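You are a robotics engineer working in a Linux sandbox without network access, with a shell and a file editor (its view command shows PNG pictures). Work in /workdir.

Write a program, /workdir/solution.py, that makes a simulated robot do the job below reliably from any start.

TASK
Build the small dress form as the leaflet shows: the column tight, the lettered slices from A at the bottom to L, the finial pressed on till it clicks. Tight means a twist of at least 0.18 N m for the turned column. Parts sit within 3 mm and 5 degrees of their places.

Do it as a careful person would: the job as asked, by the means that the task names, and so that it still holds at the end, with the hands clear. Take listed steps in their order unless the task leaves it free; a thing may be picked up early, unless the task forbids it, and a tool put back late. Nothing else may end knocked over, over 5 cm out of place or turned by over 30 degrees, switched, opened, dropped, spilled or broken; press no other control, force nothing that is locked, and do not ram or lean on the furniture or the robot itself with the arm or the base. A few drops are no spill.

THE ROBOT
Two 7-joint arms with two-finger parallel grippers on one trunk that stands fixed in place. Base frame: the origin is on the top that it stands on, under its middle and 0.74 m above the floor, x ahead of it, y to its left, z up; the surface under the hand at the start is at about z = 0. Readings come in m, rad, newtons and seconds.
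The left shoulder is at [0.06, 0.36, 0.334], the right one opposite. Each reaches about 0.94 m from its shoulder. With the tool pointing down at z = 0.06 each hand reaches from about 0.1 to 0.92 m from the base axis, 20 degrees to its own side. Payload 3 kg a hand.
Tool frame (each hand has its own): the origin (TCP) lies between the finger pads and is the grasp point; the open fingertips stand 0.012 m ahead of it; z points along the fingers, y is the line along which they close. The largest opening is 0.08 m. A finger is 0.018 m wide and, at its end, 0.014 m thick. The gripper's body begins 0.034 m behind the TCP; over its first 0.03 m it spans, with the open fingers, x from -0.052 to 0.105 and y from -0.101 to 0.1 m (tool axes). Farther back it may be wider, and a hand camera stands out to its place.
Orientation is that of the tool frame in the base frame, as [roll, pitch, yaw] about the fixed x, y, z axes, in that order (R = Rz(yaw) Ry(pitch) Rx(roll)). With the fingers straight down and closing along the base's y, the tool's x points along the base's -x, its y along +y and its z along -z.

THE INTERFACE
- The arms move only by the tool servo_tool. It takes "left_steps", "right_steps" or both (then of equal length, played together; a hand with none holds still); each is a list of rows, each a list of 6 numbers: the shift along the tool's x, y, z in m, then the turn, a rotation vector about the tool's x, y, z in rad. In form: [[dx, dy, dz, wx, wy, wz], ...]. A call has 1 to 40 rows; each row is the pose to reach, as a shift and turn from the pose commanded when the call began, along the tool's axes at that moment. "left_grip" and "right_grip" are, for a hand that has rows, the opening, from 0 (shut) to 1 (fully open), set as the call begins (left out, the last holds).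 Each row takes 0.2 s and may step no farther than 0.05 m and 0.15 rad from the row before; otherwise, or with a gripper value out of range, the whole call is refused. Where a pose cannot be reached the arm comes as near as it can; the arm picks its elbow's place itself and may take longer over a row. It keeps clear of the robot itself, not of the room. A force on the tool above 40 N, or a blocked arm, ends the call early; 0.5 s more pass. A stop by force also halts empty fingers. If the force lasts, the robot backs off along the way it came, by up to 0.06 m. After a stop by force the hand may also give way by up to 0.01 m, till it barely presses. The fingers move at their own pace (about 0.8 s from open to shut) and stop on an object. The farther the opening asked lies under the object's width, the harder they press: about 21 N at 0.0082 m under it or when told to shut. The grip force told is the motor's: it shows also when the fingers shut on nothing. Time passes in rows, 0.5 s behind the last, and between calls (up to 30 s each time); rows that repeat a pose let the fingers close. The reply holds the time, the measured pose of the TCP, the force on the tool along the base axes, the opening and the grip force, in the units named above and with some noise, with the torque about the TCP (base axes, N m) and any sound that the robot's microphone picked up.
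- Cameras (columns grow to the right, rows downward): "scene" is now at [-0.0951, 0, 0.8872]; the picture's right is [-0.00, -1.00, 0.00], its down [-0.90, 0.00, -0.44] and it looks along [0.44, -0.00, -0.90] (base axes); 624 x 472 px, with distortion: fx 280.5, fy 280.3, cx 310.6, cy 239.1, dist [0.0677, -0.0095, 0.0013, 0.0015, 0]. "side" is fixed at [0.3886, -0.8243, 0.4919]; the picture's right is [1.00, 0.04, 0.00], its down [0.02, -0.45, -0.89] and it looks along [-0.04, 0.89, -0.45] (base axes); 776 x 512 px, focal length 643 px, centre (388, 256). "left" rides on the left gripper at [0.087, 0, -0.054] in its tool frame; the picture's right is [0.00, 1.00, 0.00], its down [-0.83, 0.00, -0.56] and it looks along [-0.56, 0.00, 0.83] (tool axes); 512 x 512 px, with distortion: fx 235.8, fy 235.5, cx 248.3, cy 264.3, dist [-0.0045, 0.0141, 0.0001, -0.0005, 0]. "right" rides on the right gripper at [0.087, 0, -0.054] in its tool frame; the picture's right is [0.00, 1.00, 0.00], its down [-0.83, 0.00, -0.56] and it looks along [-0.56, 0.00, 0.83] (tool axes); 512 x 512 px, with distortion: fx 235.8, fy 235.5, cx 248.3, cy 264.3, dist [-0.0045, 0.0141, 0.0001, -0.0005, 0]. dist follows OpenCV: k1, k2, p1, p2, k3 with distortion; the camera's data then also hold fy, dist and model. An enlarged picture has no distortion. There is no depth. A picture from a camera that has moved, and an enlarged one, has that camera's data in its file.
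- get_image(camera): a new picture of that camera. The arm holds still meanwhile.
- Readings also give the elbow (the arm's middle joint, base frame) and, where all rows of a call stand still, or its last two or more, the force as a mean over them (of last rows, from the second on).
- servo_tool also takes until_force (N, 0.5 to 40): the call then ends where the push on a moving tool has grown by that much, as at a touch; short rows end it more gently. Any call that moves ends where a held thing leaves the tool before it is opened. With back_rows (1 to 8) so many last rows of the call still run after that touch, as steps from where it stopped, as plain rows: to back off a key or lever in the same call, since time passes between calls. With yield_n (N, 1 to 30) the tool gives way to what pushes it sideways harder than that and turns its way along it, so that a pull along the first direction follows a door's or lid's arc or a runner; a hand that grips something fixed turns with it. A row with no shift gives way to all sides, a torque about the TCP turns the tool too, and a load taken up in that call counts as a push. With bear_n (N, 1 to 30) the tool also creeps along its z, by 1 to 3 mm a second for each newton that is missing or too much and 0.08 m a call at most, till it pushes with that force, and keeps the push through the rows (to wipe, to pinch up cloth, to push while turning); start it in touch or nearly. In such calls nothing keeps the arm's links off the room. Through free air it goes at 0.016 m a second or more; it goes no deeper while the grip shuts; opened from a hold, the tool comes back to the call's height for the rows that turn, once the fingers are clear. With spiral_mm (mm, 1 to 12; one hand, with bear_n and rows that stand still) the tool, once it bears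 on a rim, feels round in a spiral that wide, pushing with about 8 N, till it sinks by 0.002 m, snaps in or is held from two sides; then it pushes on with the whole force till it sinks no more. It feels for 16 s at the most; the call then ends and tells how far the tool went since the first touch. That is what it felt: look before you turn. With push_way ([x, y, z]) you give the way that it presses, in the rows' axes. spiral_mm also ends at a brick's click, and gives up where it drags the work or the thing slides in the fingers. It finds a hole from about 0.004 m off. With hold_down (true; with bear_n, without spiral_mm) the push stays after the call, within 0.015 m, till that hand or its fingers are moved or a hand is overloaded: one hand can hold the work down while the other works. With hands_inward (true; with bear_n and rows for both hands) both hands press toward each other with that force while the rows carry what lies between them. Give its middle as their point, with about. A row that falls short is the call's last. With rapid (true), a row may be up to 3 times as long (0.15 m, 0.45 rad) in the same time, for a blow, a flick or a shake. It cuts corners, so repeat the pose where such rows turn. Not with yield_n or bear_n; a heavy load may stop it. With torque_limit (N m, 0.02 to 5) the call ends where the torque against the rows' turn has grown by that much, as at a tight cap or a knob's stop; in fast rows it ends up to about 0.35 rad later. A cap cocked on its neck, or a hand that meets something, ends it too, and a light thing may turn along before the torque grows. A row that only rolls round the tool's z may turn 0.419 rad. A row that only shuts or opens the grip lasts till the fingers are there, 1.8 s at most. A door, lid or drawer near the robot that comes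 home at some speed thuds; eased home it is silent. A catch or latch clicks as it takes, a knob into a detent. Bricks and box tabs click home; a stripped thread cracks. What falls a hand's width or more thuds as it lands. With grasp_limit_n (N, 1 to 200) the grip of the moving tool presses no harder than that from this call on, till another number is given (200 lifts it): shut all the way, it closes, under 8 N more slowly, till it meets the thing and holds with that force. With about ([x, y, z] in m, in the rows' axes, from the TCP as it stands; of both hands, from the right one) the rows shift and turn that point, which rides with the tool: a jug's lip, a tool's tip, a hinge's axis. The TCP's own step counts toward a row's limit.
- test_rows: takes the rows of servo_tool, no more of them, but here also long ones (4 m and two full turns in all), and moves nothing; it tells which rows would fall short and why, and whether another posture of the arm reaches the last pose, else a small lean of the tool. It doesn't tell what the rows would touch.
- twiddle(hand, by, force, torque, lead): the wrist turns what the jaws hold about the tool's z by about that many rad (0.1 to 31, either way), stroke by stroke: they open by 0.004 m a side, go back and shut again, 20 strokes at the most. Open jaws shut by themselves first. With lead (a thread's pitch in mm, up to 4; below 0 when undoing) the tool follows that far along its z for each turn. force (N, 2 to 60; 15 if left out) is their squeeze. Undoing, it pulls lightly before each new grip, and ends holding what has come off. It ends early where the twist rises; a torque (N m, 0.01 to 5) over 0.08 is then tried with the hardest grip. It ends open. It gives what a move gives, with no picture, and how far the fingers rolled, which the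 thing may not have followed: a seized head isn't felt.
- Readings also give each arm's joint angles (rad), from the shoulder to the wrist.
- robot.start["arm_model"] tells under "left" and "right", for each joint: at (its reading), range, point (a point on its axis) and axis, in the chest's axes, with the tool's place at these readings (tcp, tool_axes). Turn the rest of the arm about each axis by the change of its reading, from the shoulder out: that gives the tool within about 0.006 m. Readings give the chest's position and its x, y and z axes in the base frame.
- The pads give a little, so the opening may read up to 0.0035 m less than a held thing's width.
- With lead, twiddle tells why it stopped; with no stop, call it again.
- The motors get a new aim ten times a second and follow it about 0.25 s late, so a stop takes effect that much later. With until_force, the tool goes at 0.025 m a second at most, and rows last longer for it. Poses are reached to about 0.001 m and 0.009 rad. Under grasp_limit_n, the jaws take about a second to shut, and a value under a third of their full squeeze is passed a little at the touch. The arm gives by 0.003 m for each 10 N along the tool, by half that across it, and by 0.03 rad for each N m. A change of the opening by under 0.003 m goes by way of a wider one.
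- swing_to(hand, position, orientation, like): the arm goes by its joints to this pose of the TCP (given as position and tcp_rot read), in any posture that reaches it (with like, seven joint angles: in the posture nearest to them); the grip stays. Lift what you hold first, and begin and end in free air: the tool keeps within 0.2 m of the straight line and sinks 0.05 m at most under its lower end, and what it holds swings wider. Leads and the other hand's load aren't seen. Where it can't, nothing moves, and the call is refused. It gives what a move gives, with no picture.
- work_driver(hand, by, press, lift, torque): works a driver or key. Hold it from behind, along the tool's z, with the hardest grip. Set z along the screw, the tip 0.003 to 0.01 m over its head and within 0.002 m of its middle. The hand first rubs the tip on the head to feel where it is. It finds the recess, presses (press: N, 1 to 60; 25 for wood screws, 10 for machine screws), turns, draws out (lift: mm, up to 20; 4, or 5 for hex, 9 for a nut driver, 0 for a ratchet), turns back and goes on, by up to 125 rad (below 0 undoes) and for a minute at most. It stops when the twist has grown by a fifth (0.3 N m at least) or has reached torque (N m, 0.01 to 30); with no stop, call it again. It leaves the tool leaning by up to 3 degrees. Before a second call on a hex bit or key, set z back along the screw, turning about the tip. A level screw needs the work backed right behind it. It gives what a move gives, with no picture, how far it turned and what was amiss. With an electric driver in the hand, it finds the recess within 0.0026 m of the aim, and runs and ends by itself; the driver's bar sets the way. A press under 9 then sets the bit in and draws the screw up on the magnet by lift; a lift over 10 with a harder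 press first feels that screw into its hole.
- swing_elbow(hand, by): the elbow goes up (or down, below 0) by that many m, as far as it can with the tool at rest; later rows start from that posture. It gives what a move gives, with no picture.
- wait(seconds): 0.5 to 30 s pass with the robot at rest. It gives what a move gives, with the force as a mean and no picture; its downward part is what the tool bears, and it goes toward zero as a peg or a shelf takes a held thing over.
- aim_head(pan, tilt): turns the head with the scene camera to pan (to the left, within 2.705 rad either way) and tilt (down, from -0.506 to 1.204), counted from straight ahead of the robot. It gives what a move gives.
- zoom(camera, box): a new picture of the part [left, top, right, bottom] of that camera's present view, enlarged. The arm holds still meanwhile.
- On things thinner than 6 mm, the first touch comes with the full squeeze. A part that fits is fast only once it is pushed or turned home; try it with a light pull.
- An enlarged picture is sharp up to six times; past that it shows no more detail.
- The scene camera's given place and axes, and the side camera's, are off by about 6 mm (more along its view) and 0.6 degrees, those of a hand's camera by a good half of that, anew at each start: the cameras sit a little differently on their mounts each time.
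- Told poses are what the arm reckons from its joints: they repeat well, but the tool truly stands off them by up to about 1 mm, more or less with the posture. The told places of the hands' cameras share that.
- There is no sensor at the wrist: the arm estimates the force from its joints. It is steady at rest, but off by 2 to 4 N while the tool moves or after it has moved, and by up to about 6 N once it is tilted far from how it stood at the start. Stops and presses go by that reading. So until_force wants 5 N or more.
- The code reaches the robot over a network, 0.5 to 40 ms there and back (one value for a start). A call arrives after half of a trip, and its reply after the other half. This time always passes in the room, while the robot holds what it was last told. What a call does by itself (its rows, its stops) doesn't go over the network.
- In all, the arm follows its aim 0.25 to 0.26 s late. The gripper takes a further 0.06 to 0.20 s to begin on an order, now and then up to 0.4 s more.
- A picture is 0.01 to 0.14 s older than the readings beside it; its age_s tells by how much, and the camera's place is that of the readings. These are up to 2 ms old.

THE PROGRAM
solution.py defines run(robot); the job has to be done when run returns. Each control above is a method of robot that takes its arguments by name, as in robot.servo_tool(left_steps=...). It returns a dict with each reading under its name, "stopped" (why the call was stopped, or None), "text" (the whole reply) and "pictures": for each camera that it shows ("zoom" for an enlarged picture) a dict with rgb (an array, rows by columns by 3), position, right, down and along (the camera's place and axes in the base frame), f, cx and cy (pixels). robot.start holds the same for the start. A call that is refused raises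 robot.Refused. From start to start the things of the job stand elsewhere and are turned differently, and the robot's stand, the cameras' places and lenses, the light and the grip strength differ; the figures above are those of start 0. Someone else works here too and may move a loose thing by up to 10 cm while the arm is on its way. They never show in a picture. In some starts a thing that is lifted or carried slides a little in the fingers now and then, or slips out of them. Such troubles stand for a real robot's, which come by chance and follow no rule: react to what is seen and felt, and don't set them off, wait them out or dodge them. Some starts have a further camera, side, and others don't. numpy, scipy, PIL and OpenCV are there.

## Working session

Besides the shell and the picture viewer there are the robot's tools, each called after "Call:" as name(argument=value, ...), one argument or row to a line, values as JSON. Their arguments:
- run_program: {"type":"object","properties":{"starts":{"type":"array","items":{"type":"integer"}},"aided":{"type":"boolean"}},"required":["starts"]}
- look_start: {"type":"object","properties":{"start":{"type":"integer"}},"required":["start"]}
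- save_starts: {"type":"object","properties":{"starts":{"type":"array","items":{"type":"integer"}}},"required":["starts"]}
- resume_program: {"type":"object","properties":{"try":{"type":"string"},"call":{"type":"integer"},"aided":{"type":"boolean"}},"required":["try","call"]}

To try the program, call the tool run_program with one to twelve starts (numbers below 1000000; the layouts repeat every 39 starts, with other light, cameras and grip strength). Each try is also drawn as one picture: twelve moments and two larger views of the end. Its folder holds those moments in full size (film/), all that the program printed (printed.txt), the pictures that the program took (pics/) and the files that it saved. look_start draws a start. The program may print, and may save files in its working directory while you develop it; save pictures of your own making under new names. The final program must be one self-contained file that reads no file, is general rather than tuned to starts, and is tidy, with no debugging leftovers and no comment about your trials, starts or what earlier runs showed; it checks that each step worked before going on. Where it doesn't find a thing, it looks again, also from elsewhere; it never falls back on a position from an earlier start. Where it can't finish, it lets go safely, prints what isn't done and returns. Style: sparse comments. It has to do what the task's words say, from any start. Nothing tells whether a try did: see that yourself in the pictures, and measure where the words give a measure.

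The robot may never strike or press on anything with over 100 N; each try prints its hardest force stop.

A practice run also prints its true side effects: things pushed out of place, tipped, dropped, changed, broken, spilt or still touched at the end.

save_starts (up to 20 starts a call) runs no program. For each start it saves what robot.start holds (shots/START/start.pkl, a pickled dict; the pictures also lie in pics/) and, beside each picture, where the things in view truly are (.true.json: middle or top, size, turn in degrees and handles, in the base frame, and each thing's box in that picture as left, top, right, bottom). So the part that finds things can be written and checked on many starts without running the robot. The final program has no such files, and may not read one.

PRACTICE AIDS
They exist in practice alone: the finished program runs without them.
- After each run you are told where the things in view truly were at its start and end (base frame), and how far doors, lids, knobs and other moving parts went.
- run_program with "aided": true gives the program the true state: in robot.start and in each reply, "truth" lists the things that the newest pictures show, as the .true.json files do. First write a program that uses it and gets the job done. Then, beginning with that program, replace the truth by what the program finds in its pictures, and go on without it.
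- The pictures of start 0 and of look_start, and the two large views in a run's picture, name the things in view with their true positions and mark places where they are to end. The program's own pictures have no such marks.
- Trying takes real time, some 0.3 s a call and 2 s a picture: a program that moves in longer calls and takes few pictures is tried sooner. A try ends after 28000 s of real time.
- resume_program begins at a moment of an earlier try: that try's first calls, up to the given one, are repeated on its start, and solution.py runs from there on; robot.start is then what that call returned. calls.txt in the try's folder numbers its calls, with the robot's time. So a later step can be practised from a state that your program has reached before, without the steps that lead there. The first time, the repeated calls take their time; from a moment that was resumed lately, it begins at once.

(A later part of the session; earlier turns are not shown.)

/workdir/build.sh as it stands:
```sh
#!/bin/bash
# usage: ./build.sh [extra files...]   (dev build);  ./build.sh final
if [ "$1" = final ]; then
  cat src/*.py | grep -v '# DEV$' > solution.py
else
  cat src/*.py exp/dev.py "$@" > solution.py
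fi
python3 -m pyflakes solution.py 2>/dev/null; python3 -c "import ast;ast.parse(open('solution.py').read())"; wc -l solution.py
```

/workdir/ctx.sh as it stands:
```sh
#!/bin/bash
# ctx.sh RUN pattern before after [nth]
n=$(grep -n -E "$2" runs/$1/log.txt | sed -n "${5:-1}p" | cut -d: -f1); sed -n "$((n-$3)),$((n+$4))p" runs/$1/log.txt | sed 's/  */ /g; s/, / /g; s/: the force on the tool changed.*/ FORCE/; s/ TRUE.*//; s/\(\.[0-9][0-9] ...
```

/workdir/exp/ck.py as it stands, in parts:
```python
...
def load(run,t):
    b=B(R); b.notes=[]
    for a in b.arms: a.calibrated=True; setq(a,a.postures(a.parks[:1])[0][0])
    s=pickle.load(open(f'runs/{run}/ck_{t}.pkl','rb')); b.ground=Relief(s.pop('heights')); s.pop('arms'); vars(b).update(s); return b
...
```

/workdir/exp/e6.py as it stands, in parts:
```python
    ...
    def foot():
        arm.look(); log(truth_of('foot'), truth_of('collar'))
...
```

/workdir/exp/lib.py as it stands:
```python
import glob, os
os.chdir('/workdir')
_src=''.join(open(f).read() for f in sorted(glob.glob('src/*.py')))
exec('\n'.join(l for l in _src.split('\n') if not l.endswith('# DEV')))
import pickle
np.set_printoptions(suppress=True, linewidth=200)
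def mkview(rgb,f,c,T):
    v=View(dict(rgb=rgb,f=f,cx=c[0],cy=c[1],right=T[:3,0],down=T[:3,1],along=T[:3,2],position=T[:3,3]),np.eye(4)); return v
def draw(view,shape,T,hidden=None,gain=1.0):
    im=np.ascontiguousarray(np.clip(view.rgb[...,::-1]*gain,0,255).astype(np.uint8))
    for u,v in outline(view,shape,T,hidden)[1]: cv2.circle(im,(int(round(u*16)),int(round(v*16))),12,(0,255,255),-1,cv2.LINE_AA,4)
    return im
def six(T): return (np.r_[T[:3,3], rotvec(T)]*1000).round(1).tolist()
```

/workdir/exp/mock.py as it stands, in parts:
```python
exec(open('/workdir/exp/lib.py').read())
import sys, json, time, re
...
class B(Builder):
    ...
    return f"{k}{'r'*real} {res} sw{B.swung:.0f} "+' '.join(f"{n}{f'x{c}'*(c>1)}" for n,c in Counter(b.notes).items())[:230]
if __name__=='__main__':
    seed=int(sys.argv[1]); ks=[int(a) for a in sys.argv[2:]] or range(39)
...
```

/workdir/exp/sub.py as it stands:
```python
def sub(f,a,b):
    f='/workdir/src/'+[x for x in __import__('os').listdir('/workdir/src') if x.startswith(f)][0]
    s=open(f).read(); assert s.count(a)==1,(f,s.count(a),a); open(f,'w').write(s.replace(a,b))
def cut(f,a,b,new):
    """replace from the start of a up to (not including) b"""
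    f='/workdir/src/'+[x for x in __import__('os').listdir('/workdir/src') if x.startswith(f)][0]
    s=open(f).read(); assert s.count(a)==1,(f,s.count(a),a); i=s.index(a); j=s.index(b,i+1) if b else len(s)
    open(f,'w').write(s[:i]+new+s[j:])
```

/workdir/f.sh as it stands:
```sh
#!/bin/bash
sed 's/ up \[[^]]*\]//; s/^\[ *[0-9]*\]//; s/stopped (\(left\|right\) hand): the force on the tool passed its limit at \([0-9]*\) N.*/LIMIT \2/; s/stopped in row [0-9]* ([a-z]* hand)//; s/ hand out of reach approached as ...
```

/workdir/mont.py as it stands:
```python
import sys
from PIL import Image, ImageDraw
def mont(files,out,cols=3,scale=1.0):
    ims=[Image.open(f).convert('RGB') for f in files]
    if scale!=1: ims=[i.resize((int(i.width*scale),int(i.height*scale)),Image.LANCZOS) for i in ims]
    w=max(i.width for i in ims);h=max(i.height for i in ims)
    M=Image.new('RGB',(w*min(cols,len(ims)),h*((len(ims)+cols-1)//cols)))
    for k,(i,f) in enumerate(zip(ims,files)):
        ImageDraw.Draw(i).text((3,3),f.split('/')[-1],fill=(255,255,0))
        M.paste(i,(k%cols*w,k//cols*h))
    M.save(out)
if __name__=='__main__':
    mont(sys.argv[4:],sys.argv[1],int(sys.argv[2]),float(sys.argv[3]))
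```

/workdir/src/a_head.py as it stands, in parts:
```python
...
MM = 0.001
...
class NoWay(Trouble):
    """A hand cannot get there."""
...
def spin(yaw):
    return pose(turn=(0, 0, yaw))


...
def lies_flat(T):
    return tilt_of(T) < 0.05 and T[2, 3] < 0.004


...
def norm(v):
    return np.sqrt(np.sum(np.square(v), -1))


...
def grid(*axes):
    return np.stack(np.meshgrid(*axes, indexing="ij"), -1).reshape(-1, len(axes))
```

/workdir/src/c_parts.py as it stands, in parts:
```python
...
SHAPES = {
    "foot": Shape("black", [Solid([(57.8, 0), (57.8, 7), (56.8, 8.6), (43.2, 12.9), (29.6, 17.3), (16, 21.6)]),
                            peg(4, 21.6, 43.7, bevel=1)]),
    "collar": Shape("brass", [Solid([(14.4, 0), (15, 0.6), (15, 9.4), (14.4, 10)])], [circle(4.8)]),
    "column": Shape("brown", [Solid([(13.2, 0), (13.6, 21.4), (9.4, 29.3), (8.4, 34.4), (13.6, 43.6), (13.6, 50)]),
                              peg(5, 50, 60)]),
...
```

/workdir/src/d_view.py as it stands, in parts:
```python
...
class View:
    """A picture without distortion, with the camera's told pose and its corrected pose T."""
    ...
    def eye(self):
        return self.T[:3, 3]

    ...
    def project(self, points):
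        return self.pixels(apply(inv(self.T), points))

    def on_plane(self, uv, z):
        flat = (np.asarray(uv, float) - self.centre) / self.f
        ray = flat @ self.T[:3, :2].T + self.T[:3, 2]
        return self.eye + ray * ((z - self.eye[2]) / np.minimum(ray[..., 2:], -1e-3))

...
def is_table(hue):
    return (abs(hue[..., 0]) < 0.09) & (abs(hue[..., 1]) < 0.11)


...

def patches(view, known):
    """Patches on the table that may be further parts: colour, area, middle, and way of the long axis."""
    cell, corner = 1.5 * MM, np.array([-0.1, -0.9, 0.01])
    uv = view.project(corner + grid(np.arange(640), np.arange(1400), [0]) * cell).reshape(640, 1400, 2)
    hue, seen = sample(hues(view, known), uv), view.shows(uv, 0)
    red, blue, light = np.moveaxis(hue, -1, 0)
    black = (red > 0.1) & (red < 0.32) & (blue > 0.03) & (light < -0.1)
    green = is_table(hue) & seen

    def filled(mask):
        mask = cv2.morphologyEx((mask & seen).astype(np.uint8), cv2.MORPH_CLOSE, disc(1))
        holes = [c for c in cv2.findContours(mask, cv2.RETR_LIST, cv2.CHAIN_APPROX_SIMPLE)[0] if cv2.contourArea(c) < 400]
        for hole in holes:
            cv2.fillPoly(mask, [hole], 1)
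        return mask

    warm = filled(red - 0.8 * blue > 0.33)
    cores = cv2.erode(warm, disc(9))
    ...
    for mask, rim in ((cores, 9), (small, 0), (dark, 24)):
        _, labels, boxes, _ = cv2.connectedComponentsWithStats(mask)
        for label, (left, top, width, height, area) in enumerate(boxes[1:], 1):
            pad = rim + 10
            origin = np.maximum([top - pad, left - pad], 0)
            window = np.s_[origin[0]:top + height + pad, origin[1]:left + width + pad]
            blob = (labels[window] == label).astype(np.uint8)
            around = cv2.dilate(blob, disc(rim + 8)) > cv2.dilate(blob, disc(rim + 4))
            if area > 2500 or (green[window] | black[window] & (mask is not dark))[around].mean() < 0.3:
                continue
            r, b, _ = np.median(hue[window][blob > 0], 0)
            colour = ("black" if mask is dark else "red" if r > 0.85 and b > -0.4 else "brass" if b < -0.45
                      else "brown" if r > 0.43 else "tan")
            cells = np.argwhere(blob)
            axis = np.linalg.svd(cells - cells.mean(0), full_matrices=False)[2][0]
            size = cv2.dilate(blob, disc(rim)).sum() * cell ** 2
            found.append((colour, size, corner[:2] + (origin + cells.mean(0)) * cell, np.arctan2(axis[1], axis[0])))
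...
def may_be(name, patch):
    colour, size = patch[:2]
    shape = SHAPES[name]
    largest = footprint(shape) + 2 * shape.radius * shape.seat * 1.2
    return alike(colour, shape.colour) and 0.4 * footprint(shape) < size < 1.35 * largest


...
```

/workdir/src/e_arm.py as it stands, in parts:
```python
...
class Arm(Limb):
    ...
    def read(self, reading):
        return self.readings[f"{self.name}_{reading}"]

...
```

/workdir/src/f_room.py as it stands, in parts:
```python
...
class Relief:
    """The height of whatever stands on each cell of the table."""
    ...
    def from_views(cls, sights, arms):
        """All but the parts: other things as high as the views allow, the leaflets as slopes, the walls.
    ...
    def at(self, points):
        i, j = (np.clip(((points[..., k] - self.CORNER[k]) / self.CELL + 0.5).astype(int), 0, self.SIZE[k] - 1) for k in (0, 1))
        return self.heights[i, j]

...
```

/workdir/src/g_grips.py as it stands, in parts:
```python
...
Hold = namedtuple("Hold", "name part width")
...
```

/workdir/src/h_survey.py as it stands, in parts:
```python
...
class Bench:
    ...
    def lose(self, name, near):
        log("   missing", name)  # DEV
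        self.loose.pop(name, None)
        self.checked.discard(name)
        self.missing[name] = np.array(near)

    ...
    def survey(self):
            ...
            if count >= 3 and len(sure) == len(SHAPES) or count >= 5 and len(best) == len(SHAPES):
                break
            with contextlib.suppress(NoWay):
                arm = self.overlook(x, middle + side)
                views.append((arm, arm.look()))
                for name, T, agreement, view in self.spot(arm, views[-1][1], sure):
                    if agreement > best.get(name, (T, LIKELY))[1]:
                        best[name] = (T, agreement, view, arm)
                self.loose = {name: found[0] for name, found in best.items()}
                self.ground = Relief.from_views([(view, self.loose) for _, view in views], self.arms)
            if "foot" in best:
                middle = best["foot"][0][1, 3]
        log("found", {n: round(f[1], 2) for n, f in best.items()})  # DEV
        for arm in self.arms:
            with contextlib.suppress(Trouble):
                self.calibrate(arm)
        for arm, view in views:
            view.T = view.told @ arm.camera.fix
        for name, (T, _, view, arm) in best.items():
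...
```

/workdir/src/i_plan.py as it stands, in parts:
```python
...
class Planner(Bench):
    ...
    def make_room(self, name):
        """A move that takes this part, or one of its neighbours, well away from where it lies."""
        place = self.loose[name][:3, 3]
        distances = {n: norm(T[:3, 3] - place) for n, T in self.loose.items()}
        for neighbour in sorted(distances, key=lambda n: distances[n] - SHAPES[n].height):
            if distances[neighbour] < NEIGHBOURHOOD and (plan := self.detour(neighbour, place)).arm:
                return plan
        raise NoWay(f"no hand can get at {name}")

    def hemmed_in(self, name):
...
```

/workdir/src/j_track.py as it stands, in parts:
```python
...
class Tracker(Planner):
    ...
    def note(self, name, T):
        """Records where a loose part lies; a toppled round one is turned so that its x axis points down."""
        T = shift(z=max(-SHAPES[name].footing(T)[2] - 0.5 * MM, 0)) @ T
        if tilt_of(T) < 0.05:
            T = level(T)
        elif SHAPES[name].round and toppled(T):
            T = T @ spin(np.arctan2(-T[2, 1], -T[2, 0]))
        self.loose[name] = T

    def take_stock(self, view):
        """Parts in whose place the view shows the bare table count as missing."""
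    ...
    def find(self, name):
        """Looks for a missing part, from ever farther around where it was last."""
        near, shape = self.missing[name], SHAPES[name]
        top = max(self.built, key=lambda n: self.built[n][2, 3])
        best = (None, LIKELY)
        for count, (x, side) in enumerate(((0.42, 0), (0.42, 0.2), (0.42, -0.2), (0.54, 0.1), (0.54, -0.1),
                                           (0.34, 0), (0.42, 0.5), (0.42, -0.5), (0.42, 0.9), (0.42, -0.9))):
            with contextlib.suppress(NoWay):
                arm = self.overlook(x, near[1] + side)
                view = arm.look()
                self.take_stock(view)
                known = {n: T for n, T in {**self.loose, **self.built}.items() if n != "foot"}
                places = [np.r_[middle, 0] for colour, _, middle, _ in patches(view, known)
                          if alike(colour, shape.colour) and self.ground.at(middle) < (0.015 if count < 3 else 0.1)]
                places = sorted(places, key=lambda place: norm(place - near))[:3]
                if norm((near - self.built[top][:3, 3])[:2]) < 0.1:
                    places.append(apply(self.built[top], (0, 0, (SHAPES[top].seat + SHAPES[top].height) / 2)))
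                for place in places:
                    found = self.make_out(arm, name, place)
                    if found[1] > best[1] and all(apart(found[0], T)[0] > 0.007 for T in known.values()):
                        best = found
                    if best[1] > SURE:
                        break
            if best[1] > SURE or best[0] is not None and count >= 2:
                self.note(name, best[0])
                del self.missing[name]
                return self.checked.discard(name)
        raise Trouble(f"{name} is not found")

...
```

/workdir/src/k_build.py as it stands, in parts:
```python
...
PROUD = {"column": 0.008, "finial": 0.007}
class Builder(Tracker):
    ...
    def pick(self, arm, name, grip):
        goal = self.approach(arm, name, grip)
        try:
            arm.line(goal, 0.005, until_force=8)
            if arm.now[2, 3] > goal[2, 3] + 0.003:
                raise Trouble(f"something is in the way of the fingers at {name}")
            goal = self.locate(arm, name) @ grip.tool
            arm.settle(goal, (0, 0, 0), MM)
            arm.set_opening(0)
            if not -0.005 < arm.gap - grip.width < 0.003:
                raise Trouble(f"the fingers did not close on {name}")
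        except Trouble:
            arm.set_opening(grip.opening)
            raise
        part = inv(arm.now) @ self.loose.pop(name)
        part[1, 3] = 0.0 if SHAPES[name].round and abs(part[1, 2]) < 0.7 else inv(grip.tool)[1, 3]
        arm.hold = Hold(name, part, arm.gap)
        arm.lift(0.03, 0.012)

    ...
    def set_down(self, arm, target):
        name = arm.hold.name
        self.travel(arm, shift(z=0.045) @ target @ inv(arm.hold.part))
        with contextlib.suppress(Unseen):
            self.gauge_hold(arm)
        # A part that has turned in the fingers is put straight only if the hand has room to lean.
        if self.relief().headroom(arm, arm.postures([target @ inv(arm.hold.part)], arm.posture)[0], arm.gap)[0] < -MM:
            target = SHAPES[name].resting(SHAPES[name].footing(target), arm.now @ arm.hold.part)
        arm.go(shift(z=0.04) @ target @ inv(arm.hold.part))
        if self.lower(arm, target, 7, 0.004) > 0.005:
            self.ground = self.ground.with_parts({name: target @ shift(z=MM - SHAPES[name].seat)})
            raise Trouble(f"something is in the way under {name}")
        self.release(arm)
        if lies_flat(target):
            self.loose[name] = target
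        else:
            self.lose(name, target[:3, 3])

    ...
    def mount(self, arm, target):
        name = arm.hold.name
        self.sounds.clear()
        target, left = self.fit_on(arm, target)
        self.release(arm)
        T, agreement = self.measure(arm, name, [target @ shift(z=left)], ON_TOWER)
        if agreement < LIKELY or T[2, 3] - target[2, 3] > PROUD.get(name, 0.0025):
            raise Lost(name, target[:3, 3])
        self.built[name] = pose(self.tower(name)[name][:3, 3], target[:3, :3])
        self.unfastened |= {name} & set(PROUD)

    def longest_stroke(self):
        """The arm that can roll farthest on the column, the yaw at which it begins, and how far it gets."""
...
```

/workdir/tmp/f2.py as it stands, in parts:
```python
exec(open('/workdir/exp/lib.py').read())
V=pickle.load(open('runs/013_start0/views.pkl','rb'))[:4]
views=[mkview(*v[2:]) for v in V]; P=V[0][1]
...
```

View /workdir/tmp/m.png

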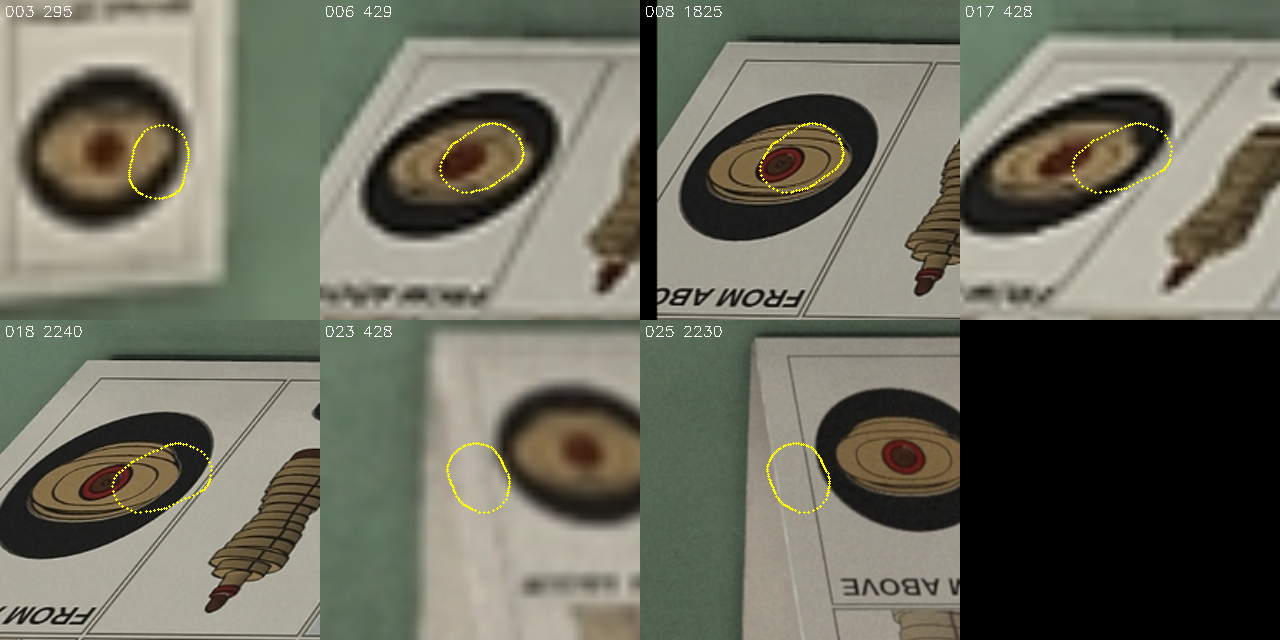

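```bash
cd /workdir && python3 - <<'E'
exec(open('/workdir/exp/sub.py').read())
sub('d', '''def patches(view, known):
    """Patches on the table that may be further parts: colour, area, middle, and way of the long axis."""
    cell, corner = 1.5 * MM, np.array([-0.1, -0.9, 0.01])
    uv = view.project(corner + grid(np.arange(640), np.arange(1400), [0]) * cell).reshape(640, 1400, 2)
''', '''def patches(view, known, foot=None):
    """Patches on the table or the foot that may be further parts: colour, area, middle, and way of the long axis."""
    cell, corner = 1.5 * MM, np.array([-0.1, -0.9, 0.01])
    plane = corner + grid(np.arange(640), np.arange(1400), [0]).reshape(640, 1400, 3) * cell
    uv = view.project(plane)
''')
sub('d', '''    green = is_table(hue) & seen

''', '''    backdrop = is_table(hue) & seen
    if foot is not None:
        backdrop |= black & (norm(plane - foot[:3, 3]) < 0.08)

''')
sub('d', '''(green[window] | black[window] & (mask is not dark))[around].mean() < 0.3:''', '''backdrop[window][around].mean() < 0.3:''')
sub('j', '''in patches(view, known)
''', '''in patches(view, known, self.built["foot"])
''')
sub('h', '''                self.loose = {name: found[0] for name, found in best.items()}
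                self.ground = Relief.from_views([(view, self.loose) for _, view in views], self.arms)
''', '''                parts = {name: found[0] for name, found in best.items()}
                self.ground = Relief.from_views([(view, parts) for _, view in views], self.arms)
                # What is not on the table is a drawing on a leaflet.
                self.loose = {name: T for name, T in parts.items() if self.ground.at(T[:3, 3]) < 0.02}
                best = {name: best[name] for name in self.loose}
''')
sub('j', '''            T = T @ spin(np.arctan2(-T[2, 1], -T[2, 0]))
        self.loose[name] = T
''', '''            T = T @ spin(np.arctan2(-T[2, 1], -T[2, 0]))
        self.loose[name] = T
        self.missing.pop(name, None)
''')
sub('j', '''                del self.missing[name]
                return self.checked.discard(name)
''', '''                if lies_flat(best[0]) and self.ground.at(best[0][:3, 3]) > 0:
                    # It has been taken for one of the other things on the table.
                    self.sights = [(sight, {**parts, name: best[0]}) for sight, parts in self.sights]
                    self.ground = Relief.from_views(self.sights, self.arms)
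                return self.checked.discard(name)
''')
sub('i', '''        raise NoWay(f"no hand can get at {name}")
''', '''        self.lose(name, place)
        raise NoWay(f"no hand can get at {name}")
''')
sub('k', '''        arm.hold = Hold(name, part, arm.gap)
''', '''        arm.hold, self.missing[name] = Hold(name, part, arm.gap), goal[:3, 3]
''')
sub('k', '''            self.loose[name] = target
''', '''            self.note(name, target)
''')
sub('k', '''        self.unfastened |= {name} & set(PROUD)
''', '''        self.unfastened |= {name} & set(PROUD)
        del self.missing[name]
''')
E
./build.sh; sed -n 1,40p exp/mock.py | cut -c1-200; cat > exp/svcheck.py <<'E'
import sys; sys.path.insert(0,'/workdir/exp')
from mock import *
import glob
from multiprocessing import Pool
def one(f):
    s=pickle.load(open(f,'rb')); b=B(R)
    vs=[View(dict(rgb=r,f=ff,cx=c[0],cy=c[1],right=T[:3,0],down=T[:3,1],along=T[:3,2],position=T[:3,3]),np.eye(4)) for r,ff,c,T in s['views']]
    ps=[patches(v,{}) for v in vs]; out=[]
    cnt={n:[any(may_be(n,p) and norm(v.on_plane(v.project(np.r_[p[2],0.01]),min(SHAPES[n].seat*.6,.03))[:2]-T[:2,3])<0.015 for p in P) for v,P in zip(vs,ps)] for n,T in s['loose'].items()}
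    out.append({n:c for n,c in cnt.items() if sum(c)==0})
    for k in range(1,len(vs)+1):
        L={n:T for n,T in s['loose'].items() if any(cnt[n][:k]) or k==len(vs)}
        g=Relief.from_views([(v,L) for v in vs[:k]],b.arms)
        out.append({n:(round(float(g.at(T[:3,3])),3),T[:2,3].round(2).tolist()) for n,T in L.items() if g.at(T[:3,3])>0})
    return f,out
if __name__=='__main__':
    fs=[f for f in sorted(glob.glob('runs/0*/survey.pkl')) if f>'runs/013']
    for f,out in Pool(4).imap(one,fs):
        if any(out): print(f,out)
    print(len(fs))
E
OMP_NUM_THREADS=1 python3 exp/svcheck.py
```

```text
2058 solution.py
exec(open('/workdir/exp/lib.py').read())
import sys, json, time, re
from multiprocessing import Pool
class R:
    start=pickle.load(open('shots/0/start.pkl','rb'))
    class Refused(Exception): pass
def setq(arm,q):
    T=arm.links(q[None])[0,6]
    arm.readings[arm.name+'_position']=T[:3,3]; arm.readings[arm.name+'_tcp_rot']=Rotation.from_matrix(T[:3,:3]).as_euler('xyz'); arm.readings[arm.name+'_joint angles']=q; arm.aim=T
def follow(self,poses,opening=None,**o):
    if opening is not None: self.readings[self.name+'_finger_gap']=opening or B.width
    if 'torque_limit' in o: poses=poses[:1]
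    for T in poses[::max(1,len(poses)//6)]+poses[-1:]:
        q,s=self.postures([T],self.posture)
        if s[0]>1.25: break
        setq(self,q[0])
    self.sounds.add('snap'); return dict(stopped=None,text='')
Arm.follow=follow
def swing(self,goal,q): B.swung+=abs(q-self.posture).max()/0.7; setq(self,q)
Arm.swing=swing
class B(Builder):
    width=0; swung=0
    def measure(self,arm,name,guesses,*a,**k): return (self.built[name] if name in self.built else guesses[0]),0.8
    def pick(self,arm,name,grip): B.width=grip.width; super().pick(arm,name,grip)
    def find(self,name): self.loose[name]=shift(*self.missing.pop(name)[:2])@spin(yaw_of(self.last))
    def look_around(self,p): self.notes.append('LOOK')
    def carry_out(self,p):
        name=p.name; self.last=p.target
        if p.cost>1.5 or p.use<2: self.notes.append(f"{name} {p.arm.name[0]}{p.cost:.1f}/{tilt_of(self.loose[name]@p.grip.tool@DOWN):.1f}"+["D","*",""][p.use])
        super().carry_out(p)
    def step(self,name):
        try: super().step(name)
        except Trouble as t: self.notes.append(f"[{name}: {t}]"); raise
def layout(k,seed=0):
    b=B(R); b.notes=[]; rng=np.random.default_rng(k+100*seed)
    for a in b.arms: a.calibrated=True; setq(a,a.postures(a.parks[:1])[0][0])
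    real=[f for f in sorted(glob.glob('runs/*/survey.pkl')) if int(re.search(r'start(\d+)',f)[1])%39==k and int(f[5:8])>=11]
    if real:
        s=pickle.load(open(real[-1],'rb')); b.loose=dict(s['loose'])
        b.ground=Relief.from_views([(mkview(*v),b.loose) for v in s['views']],b.arms)
runs/030_start74/survey.pkl [{'finial': [False, False, False]}, {}, {}, {}]
63
```

```bash
cd /workdir && W=170 ./ctx.sh 030_start72 "TROUBLE" 9 14; echo -----; W=170 ./ctx.sh 030_start29 "cannot be made" 12 10;  python3 mont.py tmp/m.png 5 0.5 $(ls runs/030_start29/m*_B.jpg | head -10) $(ls runs/030_start72/m*_B.jpg | head -5)
```

```text
 STEP B t 246.5
 PLAN B right 5.2 grip 1.7 lean 0.85 use 1 [285.0 46.4 0.0] yaw -135.0
 248.8 r [420.6 -534.3 403.5] yaw -0.45 gap 70.4 F [-1.5 0.4 0.5] M [-0.43 -0.49 -0.01 2.38 -0.00 1.25 0.00]
 250.5 r swing [216.1 -430.5 94.0] yaw -0.23 gap 70.4 F [-3.0 0.3 -0.2] M [-0.36 0.02 0.01 2.85 -0.08 1.10 -0.04]
 251.4 r [216.9 -430.8 53.7] yaw -0.23 gap 70.4 F [-1.9 0.9 -1.2] M [-0.36 0.19 0.01 2.82 -0.10 0.97 -0.02]
 measure 31 B 0.68 [217.3 -426.7 -0.1] yaw 166.8 moved [-2.7 -1.7 -0.0 3.7 0.3 8.3] 
 252.3 r [219.9 -429.8 38.7] yaw -0.23 gap 70.4 F [-0.2 1.1 -0.2] M [-0.36 0.25 0.01 2.81 -0.11 0.92 -0.00]
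 254.0 r [220.2 -429.9 20.0] yaw -0.23 gap 70.4 F [-0.1 0.5 -0.6] M [-0.35 0.33 0.00 2.79 -0.12 0.86 0.00]  FORCE
 254.7 r [220.3 -429.9 20.0] yaw -0.23 gap 70.4 F [-0.2 0.5 -1.2] M [-0.35 0.33 0.00 2.79 -0.12 0.86 0.0]
 TROUBLE Trouble something is in the way of the fingers at B
 255.7 l [414.9 -107.6 214.9] yaw 0.39 gap 70.1 F [-1.7 -1.0 -1.0] M [0.89 0.25 0.02 2.04 -0.03 0.84 1.33]
 257.2 r [220.0 -429.5 200.1] yaw -0.23 gap 70.4 F [-1.6 0.1 -1.5] M [-0.34 -0.34 0.01 2.83 -0.07 1.48 -0.06]
 STEP B t 257.2
 PLAN B right 7.6 grip 1.2 lean 0.6 use 0 [247.3 -426.7 -0.1] yaw 166.8
 260.2 r [220.1 -429.6 199.8] yaw -0.23 gap 50.6 F [-2.2 -0.2 -0.8] M [-0.34 -0.34 0.01 2.83 -0.07 1.49 -0.06]
 265.2 r swing [245.1 -433.1 53.3] yaw 2.91 gap 50.6 F [-0.8 -0.3 0.2] M [-0.28 0.07 -0.05 2.92 -0.08 0.73 -3.17]
 measure 32 B 0.7 [216.9 -427.0 0.1] yaw 166.7 moved [0.3 0.4 0.2 -5.4 5.2 -2.5] 
 266.0 r [243.7 -433.1 38.3] yaw 2.91 gap 50.6 F [-0.5 -0.4 -2.1] M [-0.28 0.14 -0.05 2.91 -0.08 0.68 -3.17]
 267.3 r [243.7 -432.9 38.2] yaw 2.91 gap 0.0 F [-0.5 0.3 -1.3] M [-0.28 0.14 -0.05 2.91 -0.08 0.67 -3.17]
 269.4 r [245.1 -434.3 28.5] yaw 2.91 gap 0.0 F [-0.3 1.5 0.5] M [-0.28 0.19 -0.05 2.89 -0.08 0.64 -3.17]  FORCE
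 missing B
 270.1 r [244.9 -434.3 28.3] yaw 2.91 gap 0.0 F [0.3 2.8 6.9] M [-0.28 0.19 -0.05 2.90 -0.08 0.64 -3.17]
 272.0 r [273.8 -434.0 28.3] yaw 2.91 gap 0.0 F [-3.1 0.3 8.7] M [-0.27 0.22 -0.03 2.81 -0.05 0.69 -3.16]
 272.9 r [274.5 -433.9 56.6] yaw 2.91 gap 0.0 F [-1.6 -0.8 -1.6] M [-0.27 0.11 -0.03 2.84 -0.05 0.78 -3.16]
-----
 293.6 l [367.2 -69.6 164.4] yaw -2.74 gap 70.0 F [-0.3 -1.5 -1.6] M [0.91 0.19 0.03 2.30 -0.00 0.62 -1.78]
 296.2 l swing [259.9 -400.7 53.2] yaw -2.40 gap 70.0 F [-1.5 -1.9 0.4] M [1.20 1.10 0.12 1.07 0.08 0.88 -1.19]
 measure 41 B 0.71 [262.2 -402.6 -0.4] yaw 42.4 moved [-0.2 -0.6 -0.0 -0.8 0.2 -1.3] 
 297.1 l [261.1 -400.6 38.2] yaw -2.40 gap 70.0 F [-2.2 0.1 0.3] M [1.20 1.14 0.13 1.05 0.08 0.86 -1.20]
 298.6 l [261.1 -401.0 15.0] yaw -2.40 gap 70.0 F [-3.0 0.4 1.4] M [1.20 1.19 0.13 1.01 0.07 0.85 -1.20]
 measure 42 B 0.67 [262.3 -402.8 0.2] yaw 42.4 moved [0.0 -0.2 0.6 0.3 -0.9 0.2] 
 300.3 l [260.8 -401.0 14.9] yaw -2.39 gap 55.6 F [-1.6 -0.4 -0.1] M [1.20 1.19 0.13 1.01 0.08 0.85 -1.19]
 301.4 l [260.7 -400.8 44.3] yaw -2.39 gap 55.6 F [-1.1 -0.6 -1.5] M [1.19 1.12 0.13 1.06 0.07 0.87 -1.19]
 306.0 l swing [395.4 -58.1 197.2] yaw 0.40 gap 55.3 F [2.0 -0.4 0.4] M [1.01 0.14 -0.08 2.28 -0.29 0.68 1.55]
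 measure 43 A 0.75 [366.8 -69.4 95.9] yaw -157.0 moved [0.5 0.9 1.0 -1.9 -8.4 1.9] 
 measure 44 B 0.18 [399.3 -49.9 182.7] yaw -156.5 moved [-6.7 -3.9 0.2 33.2 4.8 15.8] 
 measure 45 B 0.36 [388.8 -60.5 177.5] yaw -151.8 moved [7.1 1.9 -5.0 9.7 -109.3 97.0] 
 TROUBLE Unseen B cannot be made out in the fingers
 STEP B t 306.0
 308.0 l [395.3 -58.1 217.2] yaw 0.40 gap 55.3 F [1.2 1.4 -1.9] M [1.01 0.10 -0.07 2.27 -0.28 0.73 1.54]
 315.0 l swing [302.0 102.6 99.9] yaw 2.36 gap 55.3 F [1.5 -0.9 -1.1] M [0.74 0.02 0.06 2.74 0.00 0.57 -3.11]
 315.9 l [300.8 103.2 59.7] yaw 2.36 gap 55.3 F [-0.5 0.9 1.2] M [0.74 0.16 0.06 2.73 -0.01 0.44 -3.09]
 measure 46 B 0.19 [298.2 103.1 44.7] yaw -44.7 moved [-1.7 0.3 -0.3 4.7 -2.5 3.4] 
 measure 47 B 0.67 [298.2 102.8 35.0] yaw -44.6 moved [-1.5 0.1 -10.0 5.9 -58.8 5.3] 
 317.2 l [304.4 101.0 64.5] yaw 2.35 gap 55.3 F [-0.9 0.0 -0.5] M [0.73 0.17 0.07 2.68 -0.00 0.55 -3.11]
 320.1 l [304.6 100.8 23.8] yaw 2.35 gap 55.3 F [-0.7 -0.5 -0.9] M [0.77 0.31 0.03 2.65 -0.00 0.43 -3.11]  FORCE
 321.0 l [304.6 100.8 23.8] yaw 2.35 gap 71.1 F [-0.1 0.0 -0.7] M [0.77 0.31 0.03 2.65 -0.00 0.43 -3.11]
 321.9 l [304.3 100.8 47.3] yaw 2.35 gap 71.1 F [0.5 -1.6 -0.9] M [0.76 0.22 0.04 2.67 -0.00 0.49 -3.11]
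```

View /workdir/tmp/m.png

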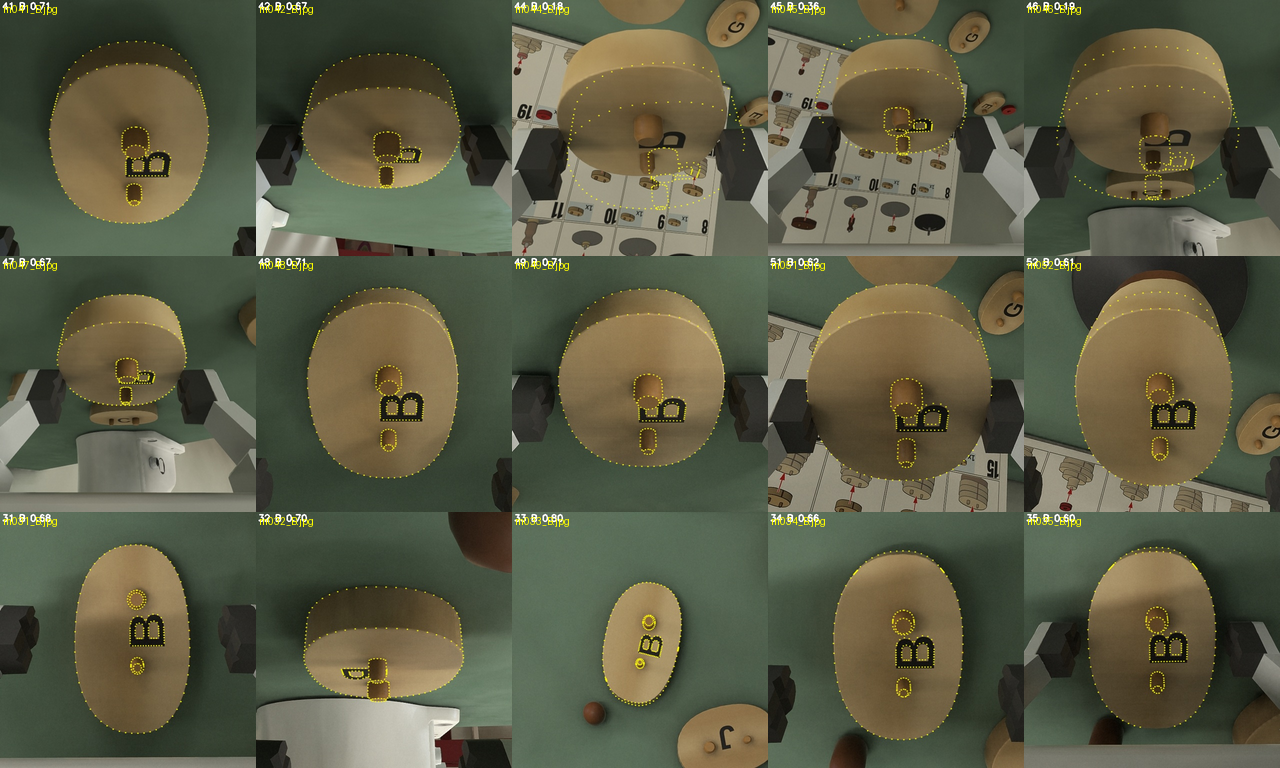

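```bash
cd /workdir && grep -h " pressed" runs/022*/log.txt runs/030*/log.txt | awk '{printf "%s ", $NF}'; echo; grep -h " press " runs/022*/log.txt runs/030*/log.txt | cut -c8-90 | head -30; for r in runs/030*; do grep -h "stroke" $r/log.txt | tail -3 | cut -c10-45 | tr '\n' '|'; echo; done; grep -h LEFT runs/030*/log.txt | awk '{for(i=1;i<=NF;i++) if($i=="LEFT") print $(i+1), $(i+2)}' | awk '$2>1.5' | grep -v "column\|finial" | tr '\n' ';'
```

```text
1.3 0.3 1.2 1.2 1.2 1.3 0.7 0.1 0.8 0.4 -0.1 1.0 0.5 1.7 0.6 1.3 0.2 -0.1 0.6 0.2 0.6 
    press 15 1.1 {'snap'}
    press 15 0.9 {'snap'}
    press 15 1.2 {'snap'}
    press 15 1.7 {'snap'}
    press 15 1.0 {'snap'}
    press 15 1.5 {'snap'}
    press 15 1.2 {'snap'}
    press 15 0.3 {'snap'}
    press 15 0.9 {'snap'}
    press 15 0.9 {'snap'}
    press 15 0.4 {'snap'}
    press 15 0.7 {'snap'}
    press 15 1.4 {'snap'}
    press 15 2.1 {'snap'}
    press 15 1.2 {'snap'}
    press 15 1.2 {'snap'}
    press 15 0.4 {'snap'}
    press 15 1.0 {'snap'}
    press 15 1.6 {'snap'}
    press 15 0.7 {'snap'}
    press 15 1.1 {'snap'}
  stroke 4.4 of 4.4 proud 1.5 |  stroke 3.19 of 4.4 proud 0.6 |  stroke 0.09 of 4.4 proud -0.1 |
  stroke 4.4 of 4.4 proud 2.7 |  stroke 3.3 of 4.4 proud 1.5 |  stroke 0.22 of 4.4 proud 0.7 |
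  stroke 3.58 of 4.4 proud 2.0 |  stroke 0.04 of 4.4 proud 1.2 |  stroke 0.02 of 4.4 proud 1.2 |
  stroke 4.39 of 4.4 proud 0.6 |  stroke 0.15 of 4.4 proud -0.3 |  stroke 0.15 of 4.4 proud -0.2 |
  stroke 4.4 of 4.4 proud 2.0 |  stroke 3.57 of 4.4 proud 1.2 |  stroke 0.08 of 4.4 proud 0.4 |
  stroke 4.4 of 4.4 proud 2.4 |  stroke 3.78 of 4.4 proud 1.8 |  stroke 0.03 of 4.4 proud 0.9 |
  stroke 4.4 of 4.4 proud 1.7 |  stroke 3.35 of 4.4 proud 0.9 |  stroke 0.12 of 4.4 proud 0.4 |
  stroke 4.4 of 4.4 proud 1.1 |  stroke 3.57 of 4.4 proud 0.6 |  stroke 0.08 of 4.4 proud -0.2 |
  stroke 4.39 of 4.4 proud 0.9 |  stroke 0.3 of 4.4 proud 0.1 |  stroke 0.28 of 4.4 proud 0.3 |
  stroke 4.4 of 4.4 proud 1.2 |  stroke 3.45 of 4.4 proud 0.3 |  stroke 0.31 of 4.4 proud -0.5 |
  stroke 4.4 of 4.4 proud 1.3 |  stroke 3.54 of 4.4 proud 0.6 |  stroke 0.0 of 4.4 proud -0.2 |
  stroke 4.4 of 4.4 proud 2.6 |  stroke 3.83 of 4.4 proud 1.6 |  stroke 0.68 of 4.4 proud 0.7 |
collar 20.7;collar 9.6;collar 21.5;D 5.7;hip 1.6;A 6.6;collar 21.0;collar 20.4;collar 20.2;collar 21.6;A 2.0;
```

```bash
cd /workdir && n=$(grep -n stroke runs/030_start27/log.txt | tail -1 | cut -d: -f1); sed -n "$((n-12)),$((n+1))p" runs/030_start27/log.txt | sed 's/ M \[[^]]*\]//' | cut -c8-260; grep -h -o -E "heard:.*" runs/030*/log.txt | sort | uniq -c | sort -rn | cut -c1-120 | head -20
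```

```text
   205.3 l servo [390.9, -132.3, 81.5] yaw 0.43 gap 25.7 F [-1.5, 1.4, 0.7]
   206.0 l servo [390.9, -132.4, 81.5] yaw 0.43 gap 25.7 F [-4.1, 7.0, 10.5]
   213.6 l servo [389.5, -133.1, 80.8] yaw -2.76 gap 25.7 F [-1.3, 1.8, 0.8] stopped in row 23 (left hand): the torque grew by the amount asked; the commanded pose is now the measured one
   214.6 l servo [389.6, -133.1, 80.7] yaw -2.76 gap 40.9 F [0.0, 0.0, -0.3]
    stroke 3.19 of 4.4 proud 0.6 
   216.7 l servo [389.5, -133.5, 80.8] yaw 0.44 gap 40.9 F [-0.2, -0.8, 0.3]
    measure 23 column 0.62 [390.7, -132.9, 31.5] yaw 67.5 up [0.003, 0.004, 1.0] moved [-0.1, -0.3, -0.6, 1.6, 4.5, -0.0] 
   217.7 l servo [391.1, -132.6, 81.3] yaw 0.44 gap 40.9 F [-0.6, -0.9, 0.1]
   218.8 l servo [391.3, -132.5, 81.0] yaw 0.44 gap 25.7 F [0.2, -1.4, 0.2]
   219.6 l servo [391.3, -132.5, 81.0] yaw 0.44 gap 25.7 F [-2.5, 2.8, 9.9]
   220.6 l servo [391.2, -132.6, 81.0] yaw 0.35 gap 25.7 F [-3.1, 0.1, 0.5] stopped in row 3 (left hand): the torque grew by the amount asked; the commanded pose is now the measured one
   221.6 l servo [391.3, -132.5, 81.0] yaw 0.35 gap 40.9 F [-1.5, 0.0, 0.0]
    stroke 0.09 of 4.4 proud -0.1 
   222.7 l servo [390.9, -132.4, 125.9] yaw 0.35 gap 40.9 F [0.5, -1.1, -0.4]
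      7 heard: snap
      2 heard: snap stopped in row 7 (left hand): the force on the tool changed by as much as was asked; the commanded p
      1 heard: thud stopped (left hand): the held thing left the tool; the commanded pose is now the measured one
      1 heard: snap stopped in row 7 (right hand): the force on the tool changed by as much as was asked; the commanded 
```

```bash
cd /workdir && for r in runs/030*; do echo "== $r"; grep -E "PLAN collar.*use 2|measure [0-9]+ foot|LEFT (collar|column)" $r/log.txt | sed 's/^\[ *[0-9]*\] *//; s/ yaw.*moved/ mv/; s/, / /g; s/ yaw.*//' | cut -c1-100 | head -8; done 2>&1 | head -90
```

```text
== runs/030_start27
PLAN collar right 0.3 grip 0 lean 0.0 use 2 [389.2 -132.0 21.6]
measure 9 foot 0.74 [389.4 -132.0 0.4] mv [0.2 -0.0 0.4 1.1 0.9 -0.0] 
LEFT collar -0.0 of 22.1 rise 0.4 [-0.1 -0.1 -0.0 1.9 -3.7 1.0]
measure 14 foot 0.75 [390.3 -132.5 0.2] mv [1.0 -0.5 0.2 -2.4 0.2 0.0] 
LEFT column 4.7 of 12.1 rise 0.2 [0.1 0.2 4.7 4.2 3.4 -2.5]
== runs/030_start29
PLAN collar right 0.6 grip 0 lean 0.0 use 2 [367.5 -67.8 20.9]
measure 6 foot 0.69 [367.4 -68.4 0.4] mv [-0.1 -0.6 1.1 -0.5 -1.2 -0.0] 
LEFT collar 20.7 of 22.1 rise 1.1 [0.5 0.2 20.7 3.5 4.9 0.8]
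measure 8 foot 0.73 [367.9 -68.3 0.7] mv [0.5 0.1 1.4 -0.5 -1.1 -0.0] 
LEFT collar 9.6 of 22.1 rise 1.4 [0.2 -0.0 9.6 -1.0 -3.0 0.9]
measure 10 foot 0.73 [367.9 -68.5 0.5] mv [-0.0 -0.2 1.2 -0.6 -1.2 -0.0] 
LEFT collar -0.2 of 22.1 rise 1.2 [0.2 -0.7 -0.2 0.3 -3.4 0.9]
measure 15 foot 0.78 [367.5 -68.6 0.2] mv [-0.4 -0.2 0.9 0.3 -0.7 0.0] 
== runs/030_start55
PLAN collar right 0.0 grip 0 lean 0.0 use 2 [349.8 -99.4 20.4]
measure 6 foot 0.66 [348.8 -100.2 -0.1] mv [-1.0 -0.8 1.2 -2.7 -0.3 -0.0] 
LEFT collar 21.5 of 22.1 rise 1.2 [0.0 0.1 21.5 -2.2 -2.3 0.5]
measure 9 foot 0.69 [349.2 -100.3 0.2] mv [0.4 -0.1 1.4 -0.7 -2.2 -0.0] 
LEFT collar 0.5 of 22.1 rise 1.4 [-0.8 0.1 0.5 3.8 1.1 0.6]
measure 14 foot 0.85 [349.0 -100.7 0.7] mv [-0.2 -0.5 1.9 -3.7 -4.2 -0.0] 
LEFT column 4.7 of 12.1 rise 1.9 [0.2 0.8 4.7 -4.5 0.7 1.1]
== runs/030_start62
PLAN collar left 0.0 grip 0 lean 0.0 use 2 [375.1 -62.6 21.8]
measure 3 foot 0.7 [376.8 -63.2 0.1] mv [1.7 -0.6 -0.1 -1.4 0.3 0.0] 
LEFT collar 0.3 of 22.1 rise -0.1 [-0.4 -0.0 0.3 -1.0 3.3 -2.8]
measure 8 foot 0.81 [376.5 -63.3 -0.2] mv [-0.3 -0.1 -0.4 -2.2 0.7 0.0] 
LEFT column 5.4 of 12.1 rise -0.4 [0.2 0.2 5.4 2.8 -1.9 -0.7]
== runs/030_start63
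PLAN collar right 1.7 grip 0.4 lean 0.2 use 2 [219.1 36.2 21.2]
measure 3 foot 0.74 [219.9 37.3 0.3] mv [0.8 1.2 0.7 -3.4 0.4 0.0] 
LEFT collar -0.2 of 22.1 rise 0.7 [0.2 -0.4 -0.2 3.7 -0.8 -0.5]
measure 8 foot 0.79 [219.6 37.2 0.3] mv [-0.3 -0.1 0.7 -2.1 0.1 0.0] 
LEFT column 4.9 of 12.1 rise 0.7 [0.0 0.7 4.9 2.3 -2.0 2.6]
== runs/030_start65
PLAN collar right 0.3 grip 0 lean 0.0 use 2 [370.4 -17.1 20.7]
measure 9 foot 0.63 [370.1 -18.5 0.2] mv [-0.3 -1.4 1.0 -0.6 0.6 0.0] 
LEFT collar 0.4 of 22.1 rise 1.0 [0.0 0.0 0.4 3.0 -1.7 -0.6]
measure 14 foot 0.81 [369.9 -18.7 0.3] mv [-0.2 -0.1 1.1 -3.2 -0.3 -0.0] 
LEFT column 5.2 of 12.1 rise 1.1 [-0.5 0.4 5.2 -3.4 1.3 2.0]
== runs/030_start71
PLAN collar right 1.3 grip 1.0 lean 0.5 use 2 [381.0 -30.4 21.6]
measure 3 foot 0.65 [379.6 -30.2 0.5] mv [-1.4 0.2 0.5 0.1 3.9 -0.0] 
LEFT collar -0.0 of 22.1 rise 0.5 [0.7 0.3 -0.0 1.4 1.1 2.9]
measure 8 foot 0.79 [379.7 -30.4 0.1] mv [0.1 -0.2 0.1 -3.5 4.4 0.0] 
LEFT column 5.0 of 12.1 rise 0.1 [0.1 -0.2 5.0 -1.0 -2.4 2.5]
== runs/030_start72
PLAN collar right 0.3 grip 0 lean 0.0 use 2 [413.5 -109.6 21.9]
measure 6 foot 0.71 [415.6 -108.1 -0.5] mv [2.1 1.5 -0.8 -3.0 -4.3 -0.0] 
LEFT collar 0.4 of 22.1 rise -0.8 [-0.0 -0.1 0.4 1.9 -0.6 -0.3]
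measure 11 foot 0.73 [414.3 -109.6 0.4] mv [-1.3 -1.5 0.1 0.3 0.5 -0.0] 
LEFT column 4.7 of 12.1 rise 0.1 [0.6 -0.0 4.7 -0.6 -3.6 0.5]
== runs/030_start73
PLAN collar right 0.0 grip 0 lean 0.0 use 2 [334.2 31.5 21.3]
measure 6 foot 0.67 [336.6 31.2 0.0] mv [2.4 -0.3 0.3 -3.5 -1.4 -0.0] 
LEFT collar 0.3 of 22.1 rise 0.3 [0.1 0.3 0.3 -1.5 5.0 0.1]
measure 11 foot 0.74 [336.4 31.4 -0.1] mv [-0.2 0.2 0.3 3.0 0.8 -0.0] 
LEFT column 9.7 of 12.1 rise 0.3 [0.5 -0.2 9.7 2.5 3.3 -0.8]
measure 13 foot 0.74 [336.6 31.0 -0.0] mv [0.2 -0.5 0.3 0.3 -0.4 0.0] 
LEFT column 4.8 of 12.1 rise 0.3 [0.4 -0.2 4.8 0.3 -3.0 -0.7]
== runs/030_start74
PLAN collar right 0.3 grip 0 lean 0.0 use 2 [379.2 -60.2 21.8]
measure 6 foot 0.71 [381.2 -58.7 0.2] mv [2.0 1.5 -0.1 1.5 -7.2 0.0] 
LEFT collar 21.0 of 22.1 rise -0.1 [0.4 -0.3 21.0 0.7 2.6 -0.3]
measure 8 foot 0.69 [380.9 -58.6 0.2] mv [-0.2 0.1 -0.0 1.3 -7.5 0.0] 
LEFT collar 20.4 of 22.1 rise -0.0 [0.2 -0.0 20.4 -0.7 -1.0 -1.3]
measure 10 foot 0.71 [381.2 -59.0 0.2] mv [0.3 -0.4 -0.0 1.7 -6.6 0.0] 
LEFT collar 20.2 of 22.1 rise -0.0 [0.2 -0.0 20.2 5.7 -1.0 -1.2]
LEFT collar 21.6 of 22.1 rise -0.0 [1.2 -0.7 21.6 -0.3 2.0 0.7]
== runs/030_start75
PLAN collar right 0.0 grip 0 lean 0.0 use 2 [376.7 38.7 21.8]
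measure 3 foot 0.69 [377.2 39.7 0.1] mv [0.5 1.0 -0.1 -6.5 3.6 0.0] 
LEFT collar -0.0 of 22.1 rise -0.1 [-0.5 0.3 -0.0 1.1 5.0 4.0]
measure 8 foot 0.8 [377.7 38.9 -0.2] mv [0.5 -0.8 -0.4 -1.5 -0.2 -0.0] 
LEFT column 4.7 of 12.1 rise -0.4 [-0.2 0.5 4.7 -0.6 -0.9 0.9]
== runs/030_start77
PLAN collar right 0.0 grip 0 lean 0.0 use 2 [367.9 29.8 21.2]
measure 3 foot 0.74 [371.4 29.8 0.7] mv [3.4 0.0 1.1 -3.8 -6.3 -0.0] 
LEFT collar 0.1 of 22.1 rise 1.1 [-0.4 0.2 0.1 0.0 -0.7 -1.6]
measure 9 foot 0.84 [370.2 30.1 0.4] mv [-1.1 0.3 0.9 -1.4 -3.0 -0.0] 
LEFT column 5.4 of 12.1 rise 0.9 [0.1 0.9 5.4 1.7 0.8 0.6]
```

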